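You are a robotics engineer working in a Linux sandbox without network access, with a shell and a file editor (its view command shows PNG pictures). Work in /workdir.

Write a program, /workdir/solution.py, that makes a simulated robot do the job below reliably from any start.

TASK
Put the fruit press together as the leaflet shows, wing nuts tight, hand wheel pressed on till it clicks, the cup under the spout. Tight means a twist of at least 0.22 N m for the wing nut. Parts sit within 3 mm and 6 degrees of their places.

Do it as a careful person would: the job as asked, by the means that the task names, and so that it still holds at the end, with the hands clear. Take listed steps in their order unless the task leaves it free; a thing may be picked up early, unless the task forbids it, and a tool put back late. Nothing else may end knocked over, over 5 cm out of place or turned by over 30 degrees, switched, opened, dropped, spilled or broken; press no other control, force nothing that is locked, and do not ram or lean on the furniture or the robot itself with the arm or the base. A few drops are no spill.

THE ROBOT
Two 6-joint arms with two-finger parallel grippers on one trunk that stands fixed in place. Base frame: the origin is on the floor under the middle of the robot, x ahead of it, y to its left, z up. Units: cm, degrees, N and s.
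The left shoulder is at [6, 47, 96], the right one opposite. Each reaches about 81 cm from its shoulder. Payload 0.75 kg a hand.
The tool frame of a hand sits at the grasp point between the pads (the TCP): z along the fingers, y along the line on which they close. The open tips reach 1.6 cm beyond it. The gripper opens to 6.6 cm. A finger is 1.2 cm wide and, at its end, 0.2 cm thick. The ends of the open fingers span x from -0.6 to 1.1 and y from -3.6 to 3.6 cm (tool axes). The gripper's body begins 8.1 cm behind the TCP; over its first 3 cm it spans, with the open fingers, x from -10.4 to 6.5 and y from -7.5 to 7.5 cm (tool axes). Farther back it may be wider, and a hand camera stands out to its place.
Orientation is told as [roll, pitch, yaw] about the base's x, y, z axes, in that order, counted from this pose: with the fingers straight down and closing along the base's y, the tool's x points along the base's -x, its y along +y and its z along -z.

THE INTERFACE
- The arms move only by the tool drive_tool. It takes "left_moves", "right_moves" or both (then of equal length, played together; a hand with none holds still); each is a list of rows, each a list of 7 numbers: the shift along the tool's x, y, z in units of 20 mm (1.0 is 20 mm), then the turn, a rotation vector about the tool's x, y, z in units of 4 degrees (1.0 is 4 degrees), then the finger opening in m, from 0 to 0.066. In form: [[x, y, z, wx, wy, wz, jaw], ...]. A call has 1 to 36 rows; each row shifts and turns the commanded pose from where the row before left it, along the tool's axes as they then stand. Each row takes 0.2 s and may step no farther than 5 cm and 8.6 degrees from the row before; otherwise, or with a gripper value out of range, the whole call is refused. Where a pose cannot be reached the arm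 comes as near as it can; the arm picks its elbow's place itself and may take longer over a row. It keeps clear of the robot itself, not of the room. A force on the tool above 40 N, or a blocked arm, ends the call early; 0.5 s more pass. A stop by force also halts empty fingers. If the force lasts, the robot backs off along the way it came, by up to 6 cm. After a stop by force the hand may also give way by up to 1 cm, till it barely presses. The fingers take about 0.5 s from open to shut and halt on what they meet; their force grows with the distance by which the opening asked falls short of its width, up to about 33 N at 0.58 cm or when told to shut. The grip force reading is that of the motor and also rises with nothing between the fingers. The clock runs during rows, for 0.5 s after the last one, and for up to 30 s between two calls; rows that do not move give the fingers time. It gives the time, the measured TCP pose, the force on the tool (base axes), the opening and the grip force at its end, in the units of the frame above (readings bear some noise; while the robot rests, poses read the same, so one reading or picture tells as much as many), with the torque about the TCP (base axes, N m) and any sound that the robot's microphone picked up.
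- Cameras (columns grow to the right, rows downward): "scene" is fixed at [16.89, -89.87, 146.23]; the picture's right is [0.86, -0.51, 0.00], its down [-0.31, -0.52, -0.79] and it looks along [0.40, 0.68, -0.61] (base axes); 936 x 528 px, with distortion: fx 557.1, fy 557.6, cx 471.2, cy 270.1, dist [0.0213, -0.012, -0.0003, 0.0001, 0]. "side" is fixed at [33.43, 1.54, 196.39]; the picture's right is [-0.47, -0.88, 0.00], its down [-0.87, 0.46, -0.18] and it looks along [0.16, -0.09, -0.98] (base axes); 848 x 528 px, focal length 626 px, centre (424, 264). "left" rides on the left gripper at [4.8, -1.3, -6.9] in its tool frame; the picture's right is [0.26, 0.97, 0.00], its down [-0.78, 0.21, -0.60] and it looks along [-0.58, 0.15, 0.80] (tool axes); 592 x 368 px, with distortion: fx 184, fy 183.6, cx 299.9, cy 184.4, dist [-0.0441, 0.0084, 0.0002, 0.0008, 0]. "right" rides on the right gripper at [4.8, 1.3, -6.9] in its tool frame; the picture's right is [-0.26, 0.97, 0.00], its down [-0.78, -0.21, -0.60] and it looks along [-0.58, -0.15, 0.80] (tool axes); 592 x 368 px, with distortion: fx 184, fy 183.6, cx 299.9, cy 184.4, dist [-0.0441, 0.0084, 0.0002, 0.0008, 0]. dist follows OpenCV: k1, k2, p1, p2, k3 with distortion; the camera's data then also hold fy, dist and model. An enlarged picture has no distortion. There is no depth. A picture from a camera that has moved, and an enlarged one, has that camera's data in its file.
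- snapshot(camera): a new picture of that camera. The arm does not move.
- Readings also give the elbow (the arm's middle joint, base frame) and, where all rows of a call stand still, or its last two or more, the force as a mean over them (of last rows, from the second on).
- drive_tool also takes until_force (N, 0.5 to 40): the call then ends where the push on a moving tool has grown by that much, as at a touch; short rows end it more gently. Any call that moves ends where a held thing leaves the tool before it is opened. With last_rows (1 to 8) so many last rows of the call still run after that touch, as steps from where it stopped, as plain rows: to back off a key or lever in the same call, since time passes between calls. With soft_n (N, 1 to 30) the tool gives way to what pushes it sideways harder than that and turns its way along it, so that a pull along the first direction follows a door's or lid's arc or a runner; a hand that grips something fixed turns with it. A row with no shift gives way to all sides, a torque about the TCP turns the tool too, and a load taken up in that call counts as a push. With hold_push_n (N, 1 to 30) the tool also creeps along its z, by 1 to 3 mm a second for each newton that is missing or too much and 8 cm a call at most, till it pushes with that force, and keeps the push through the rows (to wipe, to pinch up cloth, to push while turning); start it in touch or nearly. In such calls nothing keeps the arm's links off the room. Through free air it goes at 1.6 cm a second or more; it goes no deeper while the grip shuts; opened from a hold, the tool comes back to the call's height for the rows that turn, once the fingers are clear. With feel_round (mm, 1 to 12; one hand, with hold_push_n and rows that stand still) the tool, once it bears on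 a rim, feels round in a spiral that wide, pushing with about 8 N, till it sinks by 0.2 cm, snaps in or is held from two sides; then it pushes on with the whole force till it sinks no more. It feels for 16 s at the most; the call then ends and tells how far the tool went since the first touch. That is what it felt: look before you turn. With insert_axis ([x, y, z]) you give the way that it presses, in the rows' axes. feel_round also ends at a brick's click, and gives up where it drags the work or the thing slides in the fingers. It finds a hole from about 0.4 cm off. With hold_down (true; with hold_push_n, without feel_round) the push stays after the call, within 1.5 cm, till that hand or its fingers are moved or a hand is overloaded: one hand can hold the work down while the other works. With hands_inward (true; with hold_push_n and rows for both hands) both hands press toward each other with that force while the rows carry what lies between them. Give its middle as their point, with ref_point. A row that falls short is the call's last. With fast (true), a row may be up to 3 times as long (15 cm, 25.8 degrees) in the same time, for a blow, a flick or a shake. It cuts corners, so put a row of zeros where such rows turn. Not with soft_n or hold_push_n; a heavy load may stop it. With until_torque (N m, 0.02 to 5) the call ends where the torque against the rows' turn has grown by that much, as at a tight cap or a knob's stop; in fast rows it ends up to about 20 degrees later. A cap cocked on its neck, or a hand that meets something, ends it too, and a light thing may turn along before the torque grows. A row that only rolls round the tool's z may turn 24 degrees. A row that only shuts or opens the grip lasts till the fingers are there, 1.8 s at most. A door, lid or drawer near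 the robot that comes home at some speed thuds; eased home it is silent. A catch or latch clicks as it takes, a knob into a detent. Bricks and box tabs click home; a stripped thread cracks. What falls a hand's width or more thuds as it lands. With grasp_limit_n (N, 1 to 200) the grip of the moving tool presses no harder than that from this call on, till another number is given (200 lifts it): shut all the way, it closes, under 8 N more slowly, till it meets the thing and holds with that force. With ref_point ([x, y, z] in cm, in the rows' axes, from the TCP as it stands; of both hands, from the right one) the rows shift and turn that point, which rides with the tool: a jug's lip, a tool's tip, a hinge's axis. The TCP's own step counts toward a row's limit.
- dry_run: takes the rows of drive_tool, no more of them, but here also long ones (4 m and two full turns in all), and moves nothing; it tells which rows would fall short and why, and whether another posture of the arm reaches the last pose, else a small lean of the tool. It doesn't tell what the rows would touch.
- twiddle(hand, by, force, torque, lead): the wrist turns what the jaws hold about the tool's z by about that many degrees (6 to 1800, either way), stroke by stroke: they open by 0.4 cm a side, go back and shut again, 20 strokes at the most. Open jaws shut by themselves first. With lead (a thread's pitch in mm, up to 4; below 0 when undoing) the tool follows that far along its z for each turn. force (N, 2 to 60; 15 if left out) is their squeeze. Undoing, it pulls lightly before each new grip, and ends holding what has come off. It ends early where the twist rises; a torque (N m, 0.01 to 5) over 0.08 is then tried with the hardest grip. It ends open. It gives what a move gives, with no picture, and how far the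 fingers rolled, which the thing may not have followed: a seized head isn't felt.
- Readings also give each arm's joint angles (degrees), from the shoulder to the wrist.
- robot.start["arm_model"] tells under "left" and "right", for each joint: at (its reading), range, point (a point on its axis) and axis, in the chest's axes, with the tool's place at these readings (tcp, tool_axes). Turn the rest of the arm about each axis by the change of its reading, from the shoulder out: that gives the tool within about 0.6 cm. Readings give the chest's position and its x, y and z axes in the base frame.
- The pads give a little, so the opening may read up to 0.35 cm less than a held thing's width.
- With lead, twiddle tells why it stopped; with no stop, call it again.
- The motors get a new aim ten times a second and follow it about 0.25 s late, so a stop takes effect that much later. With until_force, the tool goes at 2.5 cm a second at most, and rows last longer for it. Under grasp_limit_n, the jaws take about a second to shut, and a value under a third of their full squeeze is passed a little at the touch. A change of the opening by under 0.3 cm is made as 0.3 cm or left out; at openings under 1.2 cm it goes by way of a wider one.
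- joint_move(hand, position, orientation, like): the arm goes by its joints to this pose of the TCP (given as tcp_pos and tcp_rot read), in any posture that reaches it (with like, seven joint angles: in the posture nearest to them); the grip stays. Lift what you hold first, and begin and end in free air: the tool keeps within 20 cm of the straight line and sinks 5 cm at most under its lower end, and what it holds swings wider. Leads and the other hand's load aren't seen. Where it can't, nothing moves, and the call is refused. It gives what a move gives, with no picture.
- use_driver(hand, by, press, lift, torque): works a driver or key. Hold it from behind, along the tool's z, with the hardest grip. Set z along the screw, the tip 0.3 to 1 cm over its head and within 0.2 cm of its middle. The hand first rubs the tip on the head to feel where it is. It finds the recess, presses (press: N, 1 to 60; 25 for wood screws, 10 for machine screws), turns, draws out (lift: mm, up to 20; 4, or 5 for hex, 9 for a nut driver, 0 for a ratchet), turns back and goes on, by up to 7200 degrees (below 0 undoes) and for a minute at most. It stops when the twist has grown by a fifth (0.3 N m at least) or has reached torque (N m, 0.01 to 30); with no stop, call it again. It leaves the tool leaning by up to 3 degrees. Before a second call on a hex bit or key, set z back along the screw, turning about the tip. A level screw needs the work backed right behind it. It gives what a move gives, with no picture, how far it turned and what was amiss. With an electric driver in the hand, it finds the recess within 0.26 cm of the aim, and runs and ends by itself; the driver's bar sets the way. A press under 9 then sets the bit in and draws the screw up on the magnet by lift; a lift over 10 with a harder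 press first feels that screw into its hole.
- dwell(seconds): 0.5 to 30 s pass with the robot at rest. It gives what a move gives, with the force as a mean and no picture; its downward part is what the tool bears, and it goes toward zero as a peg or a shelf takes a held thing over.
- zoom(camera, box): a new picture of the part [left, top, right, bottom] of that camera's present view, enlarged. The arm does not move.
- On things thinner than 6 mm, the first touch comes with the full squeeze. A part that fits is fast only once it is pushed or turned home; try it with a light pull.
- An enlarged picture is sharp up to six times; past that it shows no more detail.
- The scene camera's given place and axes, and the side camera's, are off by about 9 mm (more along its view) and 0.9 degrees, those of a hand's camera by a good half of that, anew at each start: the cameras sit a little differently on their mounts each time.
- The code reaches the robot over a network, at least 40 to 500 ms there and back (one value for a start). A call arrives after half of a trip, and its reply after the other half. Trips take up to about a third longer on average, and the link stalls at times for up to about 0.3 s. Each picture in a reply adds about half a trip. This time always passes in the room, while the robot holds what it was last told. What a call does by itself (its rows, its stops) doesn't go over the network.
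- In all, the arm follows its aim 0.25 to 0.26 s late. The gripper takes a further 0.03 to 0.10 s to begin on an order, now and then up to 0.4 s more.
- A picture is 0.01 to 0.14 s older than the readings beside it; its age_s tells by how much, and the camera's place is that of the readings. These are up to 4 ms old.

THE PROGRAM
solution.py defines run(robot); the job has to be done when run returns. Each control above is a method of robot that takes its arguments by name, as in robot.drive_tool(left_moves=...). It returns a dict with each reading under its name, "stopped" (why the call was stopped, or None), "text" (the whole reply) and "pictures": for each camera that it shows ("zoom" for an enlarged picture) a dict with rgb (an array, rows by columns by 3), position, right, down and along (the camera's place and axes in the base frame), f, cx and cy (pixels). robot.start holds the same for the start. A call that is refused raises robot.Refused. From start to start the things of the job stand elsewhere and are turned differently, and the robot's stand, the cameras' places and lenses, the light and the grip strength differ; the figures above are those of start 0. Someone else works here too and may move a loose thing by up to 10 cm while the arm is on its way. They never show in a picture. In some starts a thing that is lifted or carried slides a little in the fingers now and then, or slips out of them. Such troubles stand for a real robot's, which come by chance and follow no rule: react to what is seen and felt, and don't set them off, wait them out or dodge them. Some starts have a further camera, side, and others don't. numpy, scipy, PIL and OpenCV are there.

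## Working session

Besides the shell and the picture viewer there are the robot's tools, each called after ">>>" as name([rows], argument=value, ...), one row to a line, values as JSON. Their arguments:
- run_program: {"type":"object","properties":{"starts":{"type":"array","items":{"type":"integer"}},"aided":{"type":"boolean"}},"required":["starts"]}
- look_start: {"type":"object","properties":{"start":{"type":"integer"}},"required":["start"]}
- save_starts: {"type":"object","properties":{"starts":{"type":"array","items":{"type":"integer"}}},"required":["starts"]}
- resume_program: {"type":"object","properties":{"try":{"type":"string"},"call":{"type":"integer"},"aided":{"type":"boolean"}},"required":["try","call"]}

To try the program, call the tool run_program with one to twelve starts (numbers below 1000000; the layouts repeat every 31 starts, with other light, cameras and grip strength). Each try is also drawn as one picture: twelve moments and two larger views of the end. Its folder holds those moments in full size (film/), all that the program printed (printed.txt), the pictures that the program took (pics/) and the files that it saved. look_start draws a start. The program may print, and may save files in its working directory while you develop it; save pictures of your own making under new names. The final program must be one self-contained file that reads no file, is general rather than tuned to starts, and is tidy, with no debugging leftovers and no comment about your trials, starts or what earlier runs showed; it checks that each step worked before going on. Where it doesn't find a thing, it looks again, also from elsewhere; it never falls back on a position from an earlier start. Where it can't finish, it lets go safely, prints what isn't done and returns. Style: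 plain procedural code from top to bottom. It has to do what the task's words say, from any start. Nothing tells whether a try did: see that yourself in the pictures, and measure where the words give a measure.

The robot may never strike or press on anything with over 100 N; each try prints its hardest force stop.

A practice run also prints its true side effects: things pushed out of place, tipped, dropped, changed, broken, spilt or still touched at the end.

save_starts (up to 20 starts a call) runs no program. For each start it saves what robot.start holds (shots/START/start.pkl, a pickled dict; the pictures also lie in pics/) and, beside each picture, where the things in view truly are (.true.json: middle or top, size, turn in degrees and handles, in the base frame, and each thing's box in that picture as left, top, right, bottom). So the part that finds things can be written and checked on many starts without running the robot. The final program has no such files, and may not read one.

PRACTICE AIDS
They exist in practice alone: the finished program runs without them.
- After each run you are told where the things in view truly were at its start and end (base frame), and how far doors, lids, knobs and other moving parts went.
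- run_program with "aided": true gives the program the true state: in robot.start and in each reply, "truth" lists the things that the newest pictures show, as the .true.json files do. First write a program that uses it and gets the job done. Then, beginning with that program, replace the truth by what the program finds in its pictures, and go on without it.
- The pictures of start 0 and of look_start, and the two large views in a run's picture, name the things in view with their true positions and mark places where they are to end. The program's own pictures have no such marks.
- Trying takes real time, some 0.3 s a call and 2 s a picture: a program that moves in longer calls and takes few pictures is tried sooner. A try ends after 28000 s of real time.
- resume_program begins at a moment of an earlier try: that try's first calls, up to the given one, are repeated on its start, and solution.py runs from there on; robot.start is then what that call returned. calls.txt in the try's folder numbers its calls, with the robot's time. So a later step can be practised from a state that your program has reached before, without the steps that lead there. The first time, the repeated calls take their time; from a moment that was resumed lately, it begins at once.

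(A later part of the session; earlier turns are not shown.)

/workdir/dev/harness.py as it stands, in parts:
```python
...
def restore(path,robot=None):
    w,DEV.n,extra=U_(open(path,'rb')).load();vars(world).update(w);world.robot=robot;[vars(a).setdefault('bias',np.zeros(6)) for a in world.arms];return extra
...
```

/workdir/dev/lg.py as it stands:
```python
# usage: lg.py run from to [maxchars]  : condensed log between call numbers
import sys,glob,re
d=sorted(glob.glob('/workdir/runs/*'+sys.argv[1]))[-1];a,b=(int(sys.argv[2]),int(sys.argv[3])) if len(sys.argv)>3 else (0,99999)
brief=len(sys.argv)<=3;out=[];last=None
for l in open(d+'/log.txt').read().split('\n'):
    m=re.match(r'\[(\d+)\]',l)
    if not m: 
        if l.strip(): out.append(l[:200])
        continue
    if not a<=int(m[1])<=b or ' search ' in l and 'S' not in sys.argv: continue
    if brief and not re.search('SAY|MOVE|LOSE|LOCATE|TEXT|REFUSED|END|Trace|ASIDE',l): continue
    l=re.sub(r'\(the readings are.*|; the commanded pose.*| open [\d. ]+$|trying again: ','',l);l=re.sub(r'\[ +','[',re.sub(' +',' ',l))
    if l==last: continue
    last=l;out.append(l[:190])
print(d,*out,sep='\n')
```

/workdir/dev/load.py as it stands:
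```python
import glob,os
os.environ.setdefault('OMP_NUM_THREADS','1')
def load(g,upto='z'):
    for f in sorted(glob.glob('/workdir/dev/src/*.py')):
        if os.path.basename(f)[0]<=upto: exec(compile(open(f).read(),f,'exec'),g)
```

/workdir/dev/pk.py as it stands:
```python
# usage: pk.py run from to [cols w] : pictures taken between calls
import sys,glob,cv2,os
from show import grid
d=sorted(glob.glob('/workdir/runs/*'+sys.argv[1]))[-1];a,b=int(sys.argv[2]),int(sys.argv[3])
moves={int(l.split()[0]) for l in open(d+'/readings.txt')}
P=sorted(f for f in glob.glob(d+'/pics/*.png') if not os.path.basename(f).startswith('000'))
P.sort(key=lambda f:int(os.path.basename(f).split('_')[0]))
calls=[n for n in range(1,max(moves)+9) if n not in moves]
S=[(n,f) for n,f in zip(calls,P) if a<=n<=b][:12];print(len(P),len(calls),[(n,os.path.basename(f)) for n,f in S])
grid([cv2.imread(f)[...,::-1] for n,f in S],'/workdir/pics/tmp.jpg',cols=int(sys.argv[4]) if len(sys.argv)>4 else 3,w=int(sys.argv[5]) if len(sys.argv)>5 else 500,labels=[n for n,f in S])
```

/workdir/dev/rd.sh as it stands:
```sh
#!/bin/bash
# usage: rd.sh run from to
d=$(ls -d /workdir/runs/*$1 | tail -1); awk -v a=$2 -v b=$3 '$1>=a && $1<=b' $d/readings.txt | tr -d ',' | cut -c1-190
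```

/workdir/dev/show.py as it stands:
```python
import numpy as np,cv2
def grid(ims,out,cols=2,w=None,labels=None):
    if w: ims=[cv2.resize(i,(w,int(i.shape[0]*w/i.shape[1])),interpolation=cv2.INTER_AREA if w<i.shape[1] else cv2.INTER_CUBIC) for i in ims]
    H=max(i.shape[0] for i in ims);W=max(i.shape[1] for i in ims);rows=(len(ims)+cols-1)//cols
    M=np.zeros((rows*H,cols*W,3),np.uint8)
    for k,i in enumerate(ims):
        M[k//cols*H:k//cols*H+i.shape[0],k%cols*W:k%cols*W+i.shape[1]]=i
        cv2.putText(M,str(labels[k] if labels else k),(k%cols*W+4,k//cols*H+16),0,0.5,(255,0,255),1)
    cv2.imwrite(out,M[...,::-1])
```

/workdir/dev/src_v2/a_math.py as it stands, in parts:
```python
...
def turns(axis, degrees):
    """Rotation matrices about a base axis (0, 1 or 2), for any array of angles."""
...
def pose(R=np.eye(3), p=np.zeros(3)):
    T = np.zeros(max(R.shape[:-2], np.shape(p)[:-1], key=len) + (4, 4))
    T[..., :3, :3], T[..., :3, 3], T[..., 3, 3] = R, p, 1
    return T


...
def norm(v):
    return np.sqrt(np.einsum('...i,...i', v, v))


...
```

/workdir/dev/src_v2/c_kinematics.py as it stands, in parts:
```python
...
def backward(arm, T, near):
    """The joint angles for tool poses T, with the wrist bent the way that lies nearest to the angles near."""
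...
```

View /workdir/pics/tmp.jpg

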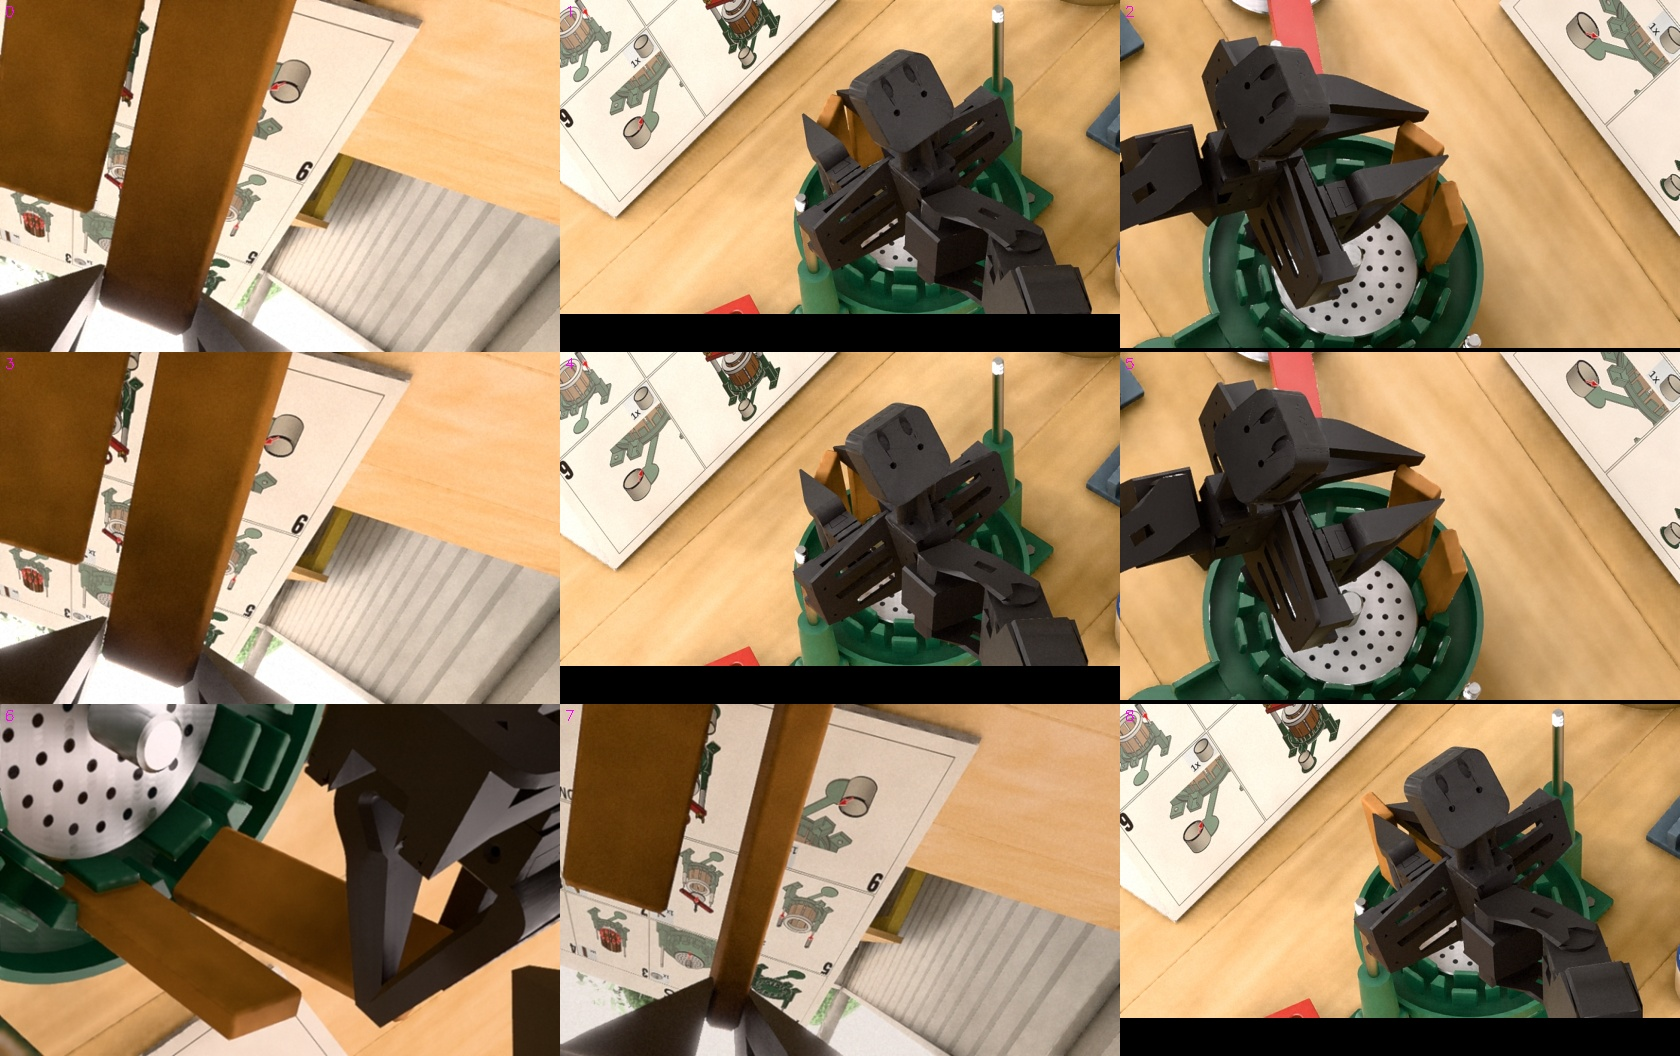

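```bash
cd /workdir/dev; python lg.py 048_start41 | sed -n '2,18p'; python lg.py 048_start48 | sed -n '2,34p'; for s in 32 33 34 37 38 41 42 48; do echo -n "$s: "; grep -h "MOVE\|peck\|second" ../runs/048_start$s/log.txt | awk '/MOVE/{printf "| %s%s%s/%s ", substr($3,1,3),substr($4,1,1),$5,($(NF-3))} /peck/{printf "%s", ($3=="True")?"+":"-"} /second/{printf "2"}'; echo; done
```

```text
[59] MOVE strainer left 42 cost 1.4 [37.98 37.45] direct idx 29
[94] MOVE stave left 50w cost 3.3 [49.74 26.52] direct idx 1
[132] MOVE stave right 82w cost 4.4 [50.38 -35.99] direct idx 1
[170] MOVE stave left 24^ cost 8.1 [52.65 47.12] direct idx 19
[210] MOVE stave left 74w cost 8.6 [51.92 41.97] direct idx 7
[287] SAY the stave did not go in
[287] PUT ASIDE
[299] TEXT drive_tool None left hand out of reach, approached as far as the arm can: row 2 (row 2: the arm would meet the robot's body; short by 0.4 cm and 0.0 degrees)
[306] TEXT drive_tool stopped in row 3 (left hand): the force on the tool passed its limit at 44 N 
[306] MOVE stave left 42w cost 8.1 [38.91 40. ] direct idx 61
[314] LOSE stave [38.91 40. 74. ]
[314] SAY the stave is not where it was
[324] LOCATE stave True [38.72 39.77 74.5 ]
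[324] MOVE stave left 74w cost 8.7 [50.47 31.67] direct idx 7
[362] MOVE stave left 33^ cost 3.2 [51.2 36.82] direct idx 1
[400] MOVE stave right 42^ cost 2.9 [50.54 -30.8 ] direct idx 0
[438] MOVE stave right 50 cost 3.2 [50.71 -25.6 ] direct idx 1
[44] MOVE strainer left 42 cost 1.6 [47.1 44.92] direct idx 29
[81] MOVE stave left 58w cost 3.2 [58.37 49.02] direct idx 1
[117] MOVE stave left 82w cost 8.8 [60.11 38.76] direct idx 13
[191] SAY the stave did not go in
[191] PUT ASIDE
[208] MOVE stave left 82w cost 8.8 [46.72 42. ] direct idx 13
[221] LOSE stave [46.75 41.84 73.96]
[221] SAY the fingers missed the stave
[226] LOCATE stave True [47.22 41.45 74. ]
[226] MOVE stave left 82w cost 8.8 [60.98 33.64] direct idx 13
[298] SAY the stave did not go in
[298] PUT ASIDE
[313] MOVE stave left 82w cost 8.8 [50.71 34. ] direct idx 13
[326] LOSE stave [50.67 34.02 74. ]
[326] SAY the fingers missed the stave
[333] LOCATE stave True [61.55 35.96 75.4 ]
[333] MOVE stave left 82w cost 8.8 [61.84 28.51] direct idx 13
[346] LOSE stave [62.13 28.64 74.8 ]
[346] SAY the fingers missed the stave
[355] LOCATE stave True [64.39 18.21 75.39]
[355] MOVE stave left 58w^ cost 9.0 [47.21 41.42] direct idx 13
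[430] SAY the stave did not go in
[430] PUT ASIDE
[445] MOVE stave left 58w^ cost 9.0 [46.72 42. ] direct idx 13
[485] MOVE stave left 66w cost 12.2 [59.2 44.12] direct idx 15
[498] TEXT drive_tool stopped in row 8 (left hand): the held thing left the tool
[498] LOSE stave [59.13 43.89 77.84]
[498] SAY the stave slipped out of the fingers
[503] LOCATE stave True [52.79 29.57 74.5 ]
[503] MOVE stave right 12 cost 17.1 [55.93 -18.63] relay [42.71 0. ] idx 0
[536] MOVE stave left 66w cost 12.1 [42.8 -0.02] direct idx 15
[567] REFUSED drive_tool row 1 steps farther than a row can; nothing moved
[567] SAY the robot refused a move
32: | strl33/29 +| stal33w/1 +| stal24^/1 +| stal12/1 +| stal33w/61 +| stal42^/1 +2-+| stal42/0 +| stal42/0 
33: | strl50/28 +| star66w/1 +| star82w/1 +| star50w/115 +| star24/66 +
34: | strl42/29 +| star33w/1 +| star24^/0 | star24^/0 +| star33w/13 +| star12/0 +| star42/1 +| star42^/0 +| star74/1 +| stal42^/0 | stal42^/0 +| stal24^/114 | stal24^/114 | stal24^/114 -2| stal24^/114 -2| stal24^/114 +| stal33/0 
37: | strl0/26 | strl0/26 | strr33/1 +| star66w/1 +| star74w/1 | star74w/1 -2+| star58w/115 +2---| star58w/115 | star58w/115 -2---| star58w/115 | star58w/115 | star58w/115 | stal0/1 | star58w/115 
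38: | strl50/28 -2+| stal74w/19 -2+| stal74w/13 -2---
41: | strl42/29 +| stal50w/1 +| star82w/1 +| stal24^/19 +| stal74w/7 -2---| stal42w/61 | stal74w/7 +| stal33^/1 +| star42^/0 +| star50/1 +2+| star33w/6 +| star33/1 +
42: | strl33/29 +| stal42w^/1 +2-+| stal12/1 +| star12^/6 +| star24^/0 +| star12/0 +| stal42^/1 +| star42^/0 +| stal0/0 +| star0/1 +2+| stal0/1 +| star0/0 +| hoor0/13 +| slel0/26 +| sler24/4 +| yokl42/1 +| nutl90w/0 +| nutr90w/0 +| wher24/3 +| cupl24w/27 +
48: | strl42/29 +| stal58w/1 +| stal82w/13 -2-+-| stal82w/13 | stal82w/13 -2++-| stal82w/13 | stal82w/13 | stal58w^/13 -2---| stal58w^/13 +| stal66w/15 | star12/0 | stal66w/15 +
```

```bash
cd /workdir/dev; cat > t_a.py <<'E'
from harness import *
for r,n in ((34,399),(37,164)):
    restore(f'/workdir/runs/048_start{r}/ck_{n}.pkl')
    print(r,[(a.name,a.q.round(0),world.x[a.error].round(1),world.x[a.slack].round(2)) for a in world.arms])
restore('/workdir/runs/048_start34/ck_444.pkl')
for a in world.arms: print(a.name,a.q.round(0),world.x[a.error].round(1),np.sqrt(np.diag(world.P))[a.error].round(2),world.x[a.slack].round(2),world.x[a.stand])
restore('/workdir/runs/048_start34/ck_632.pkl')
for a in world.arms: print(a.name,a.q.round(0),world.x[a.error].round(1),np.sqrt(np.diag(world.P))[a.error].round(2),world.x[a.slack].round(2),world.x[a.stand])
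E
ls ../runs/048_start34/ck_* ../runs/048_start37/ck_* | xargs -n1 basename | tr '\n' ' '; python t_a.py; ./rd.sh 048_start34 402 403; ./rd.sh 048_start37 167 168;./rd.sh 048_start37 1 12 | cut -c1-100; ./rd.sh 048_start37 457 458;./rd.sh 048_start37 528 529
```

```text
ck_125.pkl ck_203.pkl ck_240.pkl ck_279.pkl ck_322.pkl ck_357.pkl ck_397.pkl ck_444.pkl ck_49.pkl ck_632.pkl ck_87.pkl ck_126.pkl ck_164.pkl ck_223.pkl ck_49.pkl 402 781.5 glide<travel<park<install r [44.63 -5.77 88.35] [-10.6 -70.6 42.7] F [4.2 3.9 -3.4] [-0.14 0.06 0.08] 2.38 
403 783.6 sweep<travel<park<install r [49.84 -15.69 102.54] [12.4 -62.8 21.3] F [0.2 2.3 -1.8] [-0.01 -0.07 -0.03] 2.38 
167 298.3 set_jaws<fetch<install<fill_pockets<run r [61.26 -11.31 90.95] [12.3 -63.8 -34.0] F [-4.3 -4.9 -0.5] [0.0 -0.04 0.08] 3.98 
168 302.9 sweep<travel<near<fetch<install r [57.43 -25.54 105.78] [28.3 -63.2 -8.3] F [6.7 2.5 -0.1] [0.0 0.1 0.02] 3.98 
1 1.3 swing_to<survey<run<main<guarded<run r [36.74 -56.93 110.69] [-5.6 -16.8 0.8] F [4.2 -1.6 2.1]
2 2.6 swing_to<survey<run<main<guarded<run r [32.37 -47.17 117.38] [-0.2 -38.8 0.2] F [1.6 -0.9 2.6]
3 3.9 swing_to<survey<run<main<guarded<run l [36.76 32.37 111.99] [-7.7 -16.2 1.0] F [4.0 -2.3 2.7] 
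4 5.2 swing_to<survey<run<main<guarded<run l [32.42 46.83 117.44] [-0.2 -39.2 0.1] F [2.1 -1.0 3.6] 
7 7.3 swing_to<overview<survey<run<main<guarded r [27.69 -43.3 109.79] [7.9 7.2 57.8] F [-2.8 -1.3 -
9 8.8 swing_to<overview<survey<run<main<guarded r [35.32 -38.23 108.17] [12.1 7.4 75.2] F [-4.1 -2.1
11 10.9 swing_to<overview<survey<run<main<guarded r [31.77 -9.0 116.19] [7.0 -18.2 33.9] F [-2.6 -5.
457 835.2 glide<travel<near<deliver<install r [57.73 -28.51 87.65] [9.7 -57.4 17.5] F [0.5 0.6 -3.5] [0.02 -0.09 0.03] 2.74 
458 838.5 sweep<travel<near<deliver<install r [64.98 -27.64 104.79] [-1.8 -69.1 21.0] F [-5.3 -1.0 1.3] [-0.02 0.0 0.07] 2.74 
528 966.2 set_jaws<fetch<install<fill_pockets<run r [31.81 -47.06 118.2] [-0.2 -40.9 0.5] F [1.4 1.4 0.9] [-0.01 -0.01 -0.03] 4.08 
529 970.2 sweep<travel<near<fetch<install r [54.76 -20.14 102.31] [-22.0 -61.1 53.3] F [-3.7 -3.1 0.1] [-0.05 0.07 -0.05] 4.08 Traceback (most recent call last):
  File "/workdir/dev/t_a.py", line 3, in <module>
    restore(f'/workdir/runs/048_start{r}/ck_{n}.pkl')
    ~~~~~~~^^^^^^^^^^^^^^^^^^^^^^^^^^^^^^^^^^^^^^^^^^
  File "/workdir/dev/harness.py", line 25, in restore
    w,DEV.n,extra=U_(open(path,'rb')).load();vars(world).update(w);world.robot=robot;[vars(a).setdefault('bias',np.zeros(6)) for a in world.arms];return extra
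                     ~~~~^^^^^^^^^^^
FileNotFoundError: [Errno 2] No such file or directory: '/workdir/runs/048_start34/ck_399.pkl'
```

```bash
cd /workdir/dev; sed -i 's/399/397/' t_a.py; cat >> t_a.py <<'E'
for r,h,p,e in ((34,0,[49.84,-15.69,102.54],[12.4,-62.8,21.3]),(37,0,[57.43,-25.54,105.78],[28.3,-63.2,-8.3]),(37,0,[64.98,-27.64,104.79],[-1.8,-69.1,21.0]),(37,0,[54.76,-20.14,102.31],[-22.0,-61.1,53.3]),(33,0,[57.48,-10.19,90.22],[-0.5,-20.0,38.2])):
    T=pose(turns(2,e[2])@turns(1,e[1])@turns(0,e[0])@FINGERS_DOWN,p);print(r,backward(world.arms[h],T,NEUTRAL+[0,0,0,0,30,0]).round(0))
E
python t_a.py
```

```text
34 [('right', array([ 54.,  32., 110.,  36., -37., -26.]), array([ 1. ,  0.2, -0.7, -3.4, -1.5,  5.2]), array([ 0.05,  0.05,  0.01, -0.47,  0.34,  0.97])), ('left', array([ -1., -41., 110.,   0.,  70.,  -0.]), array([ 1.5, -0.8,  0.7, -0.3,  2.1,  3.6]), array([-0.02, -0.04, -0.16, -0.09, -0.46,  0.56]))]
37 [('right', array([ 48.,  56.,  52., -69.,  63., 102.]), array([ 0. , -0.1,  0.2, -1.5, -0.4, -4.2]), array([ 0.08,  0.15,  0.02, -0.2 ,  0.05,  0.07])), ('left', array([ -0., -41., 110.,   0.,  70.,  -0.]), array([ 0.9, -0.4, -1.2, -2.4,  2. ,  2.9]), array([ 0.02,  0.02, -0.01, -0.28,  0.29, -0.41]))]
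right [ -1. -40. 109.   1.  70.  -1.] [ 0.9  0.2 -0.7 -3.4 -1.5  5.2] [0.11 0.1  0.12 0.17 0.18 0.19] [ 0.01  0.01  0.   -0.18  0.04  0.39] [-0.49  0.37 -0.18]
left [-62.  42.  66.  31.  35. 132.] [ 1.4 -0.8  0.8 -0.4  2.3  3.6] [0.13 0.1  0.15 0.26 0.25 0.27] [ 0.    0.05  0.08 -0.6   0.4   0.21] [ 0.35 -0.73 -0.29]
right [ -1. -40. 110.   0.  70.  -1.] [ 0.8  0.1 -0.6 -3.5 -1.5  5.2] [0.1  0.1  0.12 0.15 0.17 0.18] [ 0.01 -0.01 -0.01 -0.12  0.13  0.02] [-0.56  0.48 -0.2 ]
left [ -45.   46.   49.  -21.   70. -116.] [ 1.2 -0.8  0.7 -0.1  2.7  3.6] [0.11 0.09 0.14 0.19 0.2  0.21] [-0.05  0.01 -0.06  0.41  0.64  0.37] [ 0.53 -0.6  -0.28]
34 [ 36.   7. 111.  37.  -1. -31.]
37 [ 23.   7. 105.  10.   1.   4.]
37 [ 18.  19.  92.  76.   1. -77.]
37 [ 29.  10. 107. -57.   1.  46.]
33 [35. 49. 45.  0. 66. -3.]
```

```bash
cd /workdir/dev; cat > t_f.py <<'E'
from harness import *
import re
restore('/workdir/runs/048_start34/ck_397.pkl')
for r in (32,33,34,37,38,41,42,48):
    R=[]
    for l in open(f'/workdir/runs/048_start{r}/readings.txt'):
        v=[np.array(eval(x)) for x in re.findall(r'\[[^\]]*\]',l)];h=l.split()[3]
        T=pose(turns(2,v[1][2])@turns(1,v[1][1])@turns(0,v[1][0])@FINGERS_DOWN,v[0]);q=backward(world.arms[h=='l'],T,NEUTRAL)
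        if 'lower' not in l and 'swing<' not in l and 'press' not in l: R.append((q[2],norm(v[2][:2])))
    R=np.array(R);print(r,[f'{a}-{b}: {R[(R[:,0]>=a)&(R[:,0]<b),1].max():.0f}' for a,b in ((25,35),(35,42),(42,50),(50,60),(60,80),(80,180)) if ((R[:,0]>=a)&(R[:,0]<b)).any()])
E
python t_f.py; ./rd.sh 048_start33 208 213; python lg.py 048_start33 189 215;  python pk.py 048_start33 224 226 >/dev/null; cp ../runs/048_start33/film/09*.png ../pics/tmp.png; ls ../runs/048_start33/film
```

```text
32 ['42-50: 13', '50-60: 11', '60-80: 10', '80-180: 7']
33 ['25-35: 12', '35-42: 15', '42-50: 13', '50-60: 11', '60-80: 10', '80-180: 8']
34 ['35-42: 13', '42-50: 13', '50-60: 13', '60-80: 11', '80-180: 7']
37 ['25-35: 12', '35-42: 16', '42-50: 12', '50-60: 10', '60-80: 11', '80-180: 7']
38 ['25-35: 14', '42-50: 15', '50-60: 14', '60-80: 10', '80-180: 7']
41 ['25-35: 16', '35-42: 14', '42-50: 12', '50-60: 12', '60-80: 10', '80-180: 8']
42 ['25-35: 15', '35-42: 15', '42-50: 14', '50-60: 12', '60-80: 10', '80-180: 9']
48 ['25-35: 10', '35-42: 14', '42-50: 12', '50-60: 12', '60-80: 10', '80-180: 7']
208 470.0 glide<deliver<install<fill_pockets r [58.17 -9.57 93.1] [-0.1 -20.9 37.7] F [3.3 3.0 1.9] [-0.09 0.02 0.01] 0.88 
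209 472.7 run_up<settle<thread_in<deliver<install r [58.17 -9.51 91.66] [0.2 -20.5 37.5] F [10.2 7.4 0.2] [-0.08 0.03 -0.1] 0.88 
210 475.4 run_up<settle<thread_in<deliver<install r [57.92 -9.74 91.1] [0.1 -19.7 37.5] F [12.9 8.1 0.8] [-0.08 0.03 -0.05] 0.88 
211 478.2 run_up<settle<thread_in<deliver<install r [58.06 -9.8 91.77] [0.1 -20.1 37.4] F [9.6 7.5 0.8] [-0.02 0.05 -0.05] 0.88 
212 479.6 rest<look_at_seat<thread_in<deliver<install r [58.06 -9.82 91.57] [0.1 -20.0 37.4] F [3.7 2.6 -0.3] [-0.03 -0.05 -0.05] 0.88 
/workdir/runs/048_start33
[189] MOVE stave right 24 cost 7.3 [49.4 -31.32] direct idx 66
[200] held 0.88 [0.05 -0.21 -0.08 0.5 0.06 0.3 ]
00_0s.png
01_17s.png
02_80s.png
03_105s.png
04_131s.png
05_170s.png
06_258s.png
07_322s.png
08_397s.png
09_475s.png
10_629s.png
11_698s.png
```

```bash
cd /workdir/dev; ls -la . src; wc -l src/*.py
```

```text
.:
total 1516
drwxr-xr-x 6 agent agent    4096 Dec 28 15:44 .
drwxr-xr-x 7 agent agent    4096 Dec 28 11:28 ..
drwxr-xr-x 2 agent agent    4096 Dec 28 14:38 __pycache__
-rw-r--r-- 1 agent agent       0 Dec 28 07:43 b_patch.py
-rw-r--r-- 1 agent agent    5954 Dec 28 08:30 b_solids_old.py
-rw-r--r-- 1 agent agent     725 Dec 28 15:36 bad.py
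-rw-r--r-- 1 agent agent    1457 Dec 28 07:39 cam.py
-rw-r--r-- 1 agent agent       0 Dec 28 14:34 cfg.py
-rw-r--r-- 1 agent agent    1636 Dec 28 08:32 cols.py
-rw-r--r-- 1 agent agent    1640 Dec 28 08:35 cover.py
-rw-r--r-- 1 agent agent    2083 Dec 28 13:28 dbg.py
-rw-r--r-- 1 agent agent    2214 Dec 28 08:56 exp1.py
-rw-r--r-- 1 agent agent    1006 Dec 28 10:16 exp10.py
-rw-r--r-- 1 agent agent    1900 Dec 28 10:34 exp11.py
-rw-r--r-- 1 agent agent    1326 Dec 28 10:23 exp12.py
-rw-r--r-- 1 agent agent    1354 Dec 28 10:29 exp13.py
-rw-r--r-- 1 agent agent    1426 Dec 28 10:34 exp14.py
-rw-r--r-- 1 agent agent    1776 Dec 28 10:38 exp15.py
-rw-r--r-- 1 agent agent     975 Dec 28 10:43 exp16.py
-rw-r--r-- 1 agent agent    1138 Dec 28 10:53 exp17.py
-rw-r--r-- 1 agent agent    2171 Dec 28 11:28 exp18.py
-rw-r--r-- 1 agent agent    1471 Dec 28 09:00 exp2.py
-rw-r--r-- 1 agent agent    2860 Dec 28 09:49 exp3.py
-rw-r--r-- 1 agent agent    1010 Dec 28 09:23 exp4.py
-rw-r--r-- 1 agent agent     430 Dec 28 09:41 exp5.py
-rw-r--r-- 1 agent agent     779 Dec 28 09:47 exp6.py
-rw-r--r-- 1 agent agent     897 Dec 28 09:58 exp7.py
-rw-r--r-- 1 agent agent    1544 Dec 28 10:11 exp8.py
-rw-r--r-- 1 agent agent    1177 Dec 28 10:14 exp9.py
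-rw-r--r-- 1 agent agent    1164 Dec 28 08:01 exp_util.py
-rw-r--r-- 1 agent agent    2456 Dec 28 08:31 fitfing.py
-rw-r--r-- 1 agent agent    3524 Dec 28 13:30 full.py
-rw-r--r-- 1 agent agent    5284 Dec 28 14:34 harness.py
-rw-r--r-- 1 agent agent    2513 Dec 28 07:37 kin.py
-rw-r--r-- 1 agent agent   60634 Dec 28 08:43 lay_a.pkl
-rw-r--r-- 1 agent agent   56856 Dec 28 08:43 lay_b.pkl
-rw-r--r-- 1 agent agent    1619 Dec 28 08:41 layouts.py
-rw-r--r-- 1 agent agent     809 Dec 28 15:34 lg.py
-rw-r--r-- 1 agent agent     221 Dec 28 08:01 load.py
-rw-r--r-- 1 agent agent     619 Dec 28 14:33 log.txt
-rw-r--r-- 1 agent agent 1123391 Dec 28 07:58 m2.pkl
-rw-r--r-- 1 agent agent   15500 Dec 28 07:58 m3.pkl
-rw-r--r-- 1 agent agent    1931 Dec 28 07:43 meas1.py
-rw-r--r-- 1 agent agent    1049 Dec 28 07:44 meas2.py
-rw-r--r-- 1 agent agent    1629 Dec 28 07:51 meas3.py
-rw-r--r-- 1 agent agent    1922 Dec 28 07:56 meas4.py
-rw-r--r-- 1 agent agent    2631 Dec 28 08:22 meas5.py
-rw-r--r-- 1 agent agent    5607 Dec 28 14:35 mock.py
-rw-r--r-- 1 agent agent    3072 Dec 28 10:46 modelfit.py
-rw-r--r-- 1 agent agent    3747 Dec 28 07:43 models0.py
-rw-r--r-- 1 agent agent     617 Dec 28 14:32 patch.py
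-rw-r--r-- 1 agent agent     778 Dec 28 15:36 pk.py
-rwxr-xr-x 1 agent agent     163 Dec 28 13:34 q.sh
-rwxr-xr-x 1 agent agent     158 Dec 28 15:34 rd.sh
-rw-r--r-- 1 agent agent     618 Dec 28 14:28 sh.py
-rw-r--r-- 1 agent agent     586 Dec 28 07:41 show.py
drwxr-xr-x 2 agent agent    4096 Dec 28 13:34 src
drwxr-xr-x 2 agent agent    4096 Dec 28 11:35 src_v1
drwxr-xr-x 2 agent agent    4096 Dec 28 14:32 src_v2
-rw-r--r-- 1 agent agent    1024 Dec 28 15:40 t_a.py
-rw-r--r-- 1 agent agent     862 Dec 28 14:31 t_arm.py
-rw-r--r-- 1 agent agent     677 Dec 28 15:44 t_f.py
-rw-r--r-- 1 agent agent    1103 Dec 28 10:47 t_mf.py
-rw-r--r-- 1 agent agent    1170 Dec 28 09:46 t_nut.py
-rw-r--r-- 1 agent agent    2601 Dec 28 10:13 t_nutfit.py
-rw-r--r-- 1 agent agent    1629 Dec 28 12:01 t_plan.py
-rw-r--r-- 1 agent agent    1040 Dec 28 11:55 t_pock.py
-rw-r--r-- 1 agent agent    1508 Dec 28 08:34 t_search.py
-rw-r--r-- 1 agent agent    1493 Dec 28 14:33 t_tilt.py
-rw-r--r-- 1 agent agent     596 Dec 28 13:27 t_why.py
-rw-r--r-- 1 agent agent     397 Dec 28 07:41 tri.py
-rw-r--r-- 1 agent agent    5072 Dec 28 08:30 vis0.py
-rw-r--r-- 1 agent agent     845 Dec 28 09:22 why.py

src:
total 128
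drwxr-xr-x 2 agent agent  4096 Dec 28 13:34 .
drwxr-xr-x 6 agent agent  4096 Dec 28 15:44 ..
-rw-r--r-- 1 agent agent  2172 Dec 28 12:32 a_math.py
-rw-r--r-- 1 agent agent  8178 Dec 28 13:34 b_solids.py
-rw-r--r-- 1 agent agent  3040 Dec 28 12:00 c_kinematics.py
-rw-r--r-- 1 agent agent  6794 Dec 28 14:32 d_parts.py
-rw-r--r-- 1 agent agent  5333 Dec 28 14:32 e_state.py
-rw-r--r-- 1 agent agent  7105 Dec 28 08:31 f_vision.py
-rw-r--r-- 1 agent agent  5531 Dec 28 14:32 g_search.py
-rw-r--r-- 1 agent agent 20518 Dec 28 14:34 h_plan.py
-rw-r--r-- 1 agent agent  6207 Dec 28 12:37 i_motion.py
-rw-r--r-- 1 agent agent  8506 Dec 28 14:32 j_look.py
-rw-r--r-- 1 agent agent  8554 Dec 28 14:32 k_handle.py
-rw-r--r-- 1 agent agent  6290 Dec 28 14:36 l_fasten.py
-rw-r--r-- 1 agent agent  4202 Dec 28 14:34 m_job.py
   92 src/a_math.py
  160 src/b_solids.py
   63 src/c_kinematics.py
  109 src/d_parts.py
  129 src/e_state.py
  151 src/f_vision.py
   96 src/g_search.py
  402 src/h_plan.py
  153 src/i_motion.py
  185 src/j_look.py
  207 src/k_handle.py
  130 src/l_fasten.py
  114 src/m_job.py
 1991 total
```

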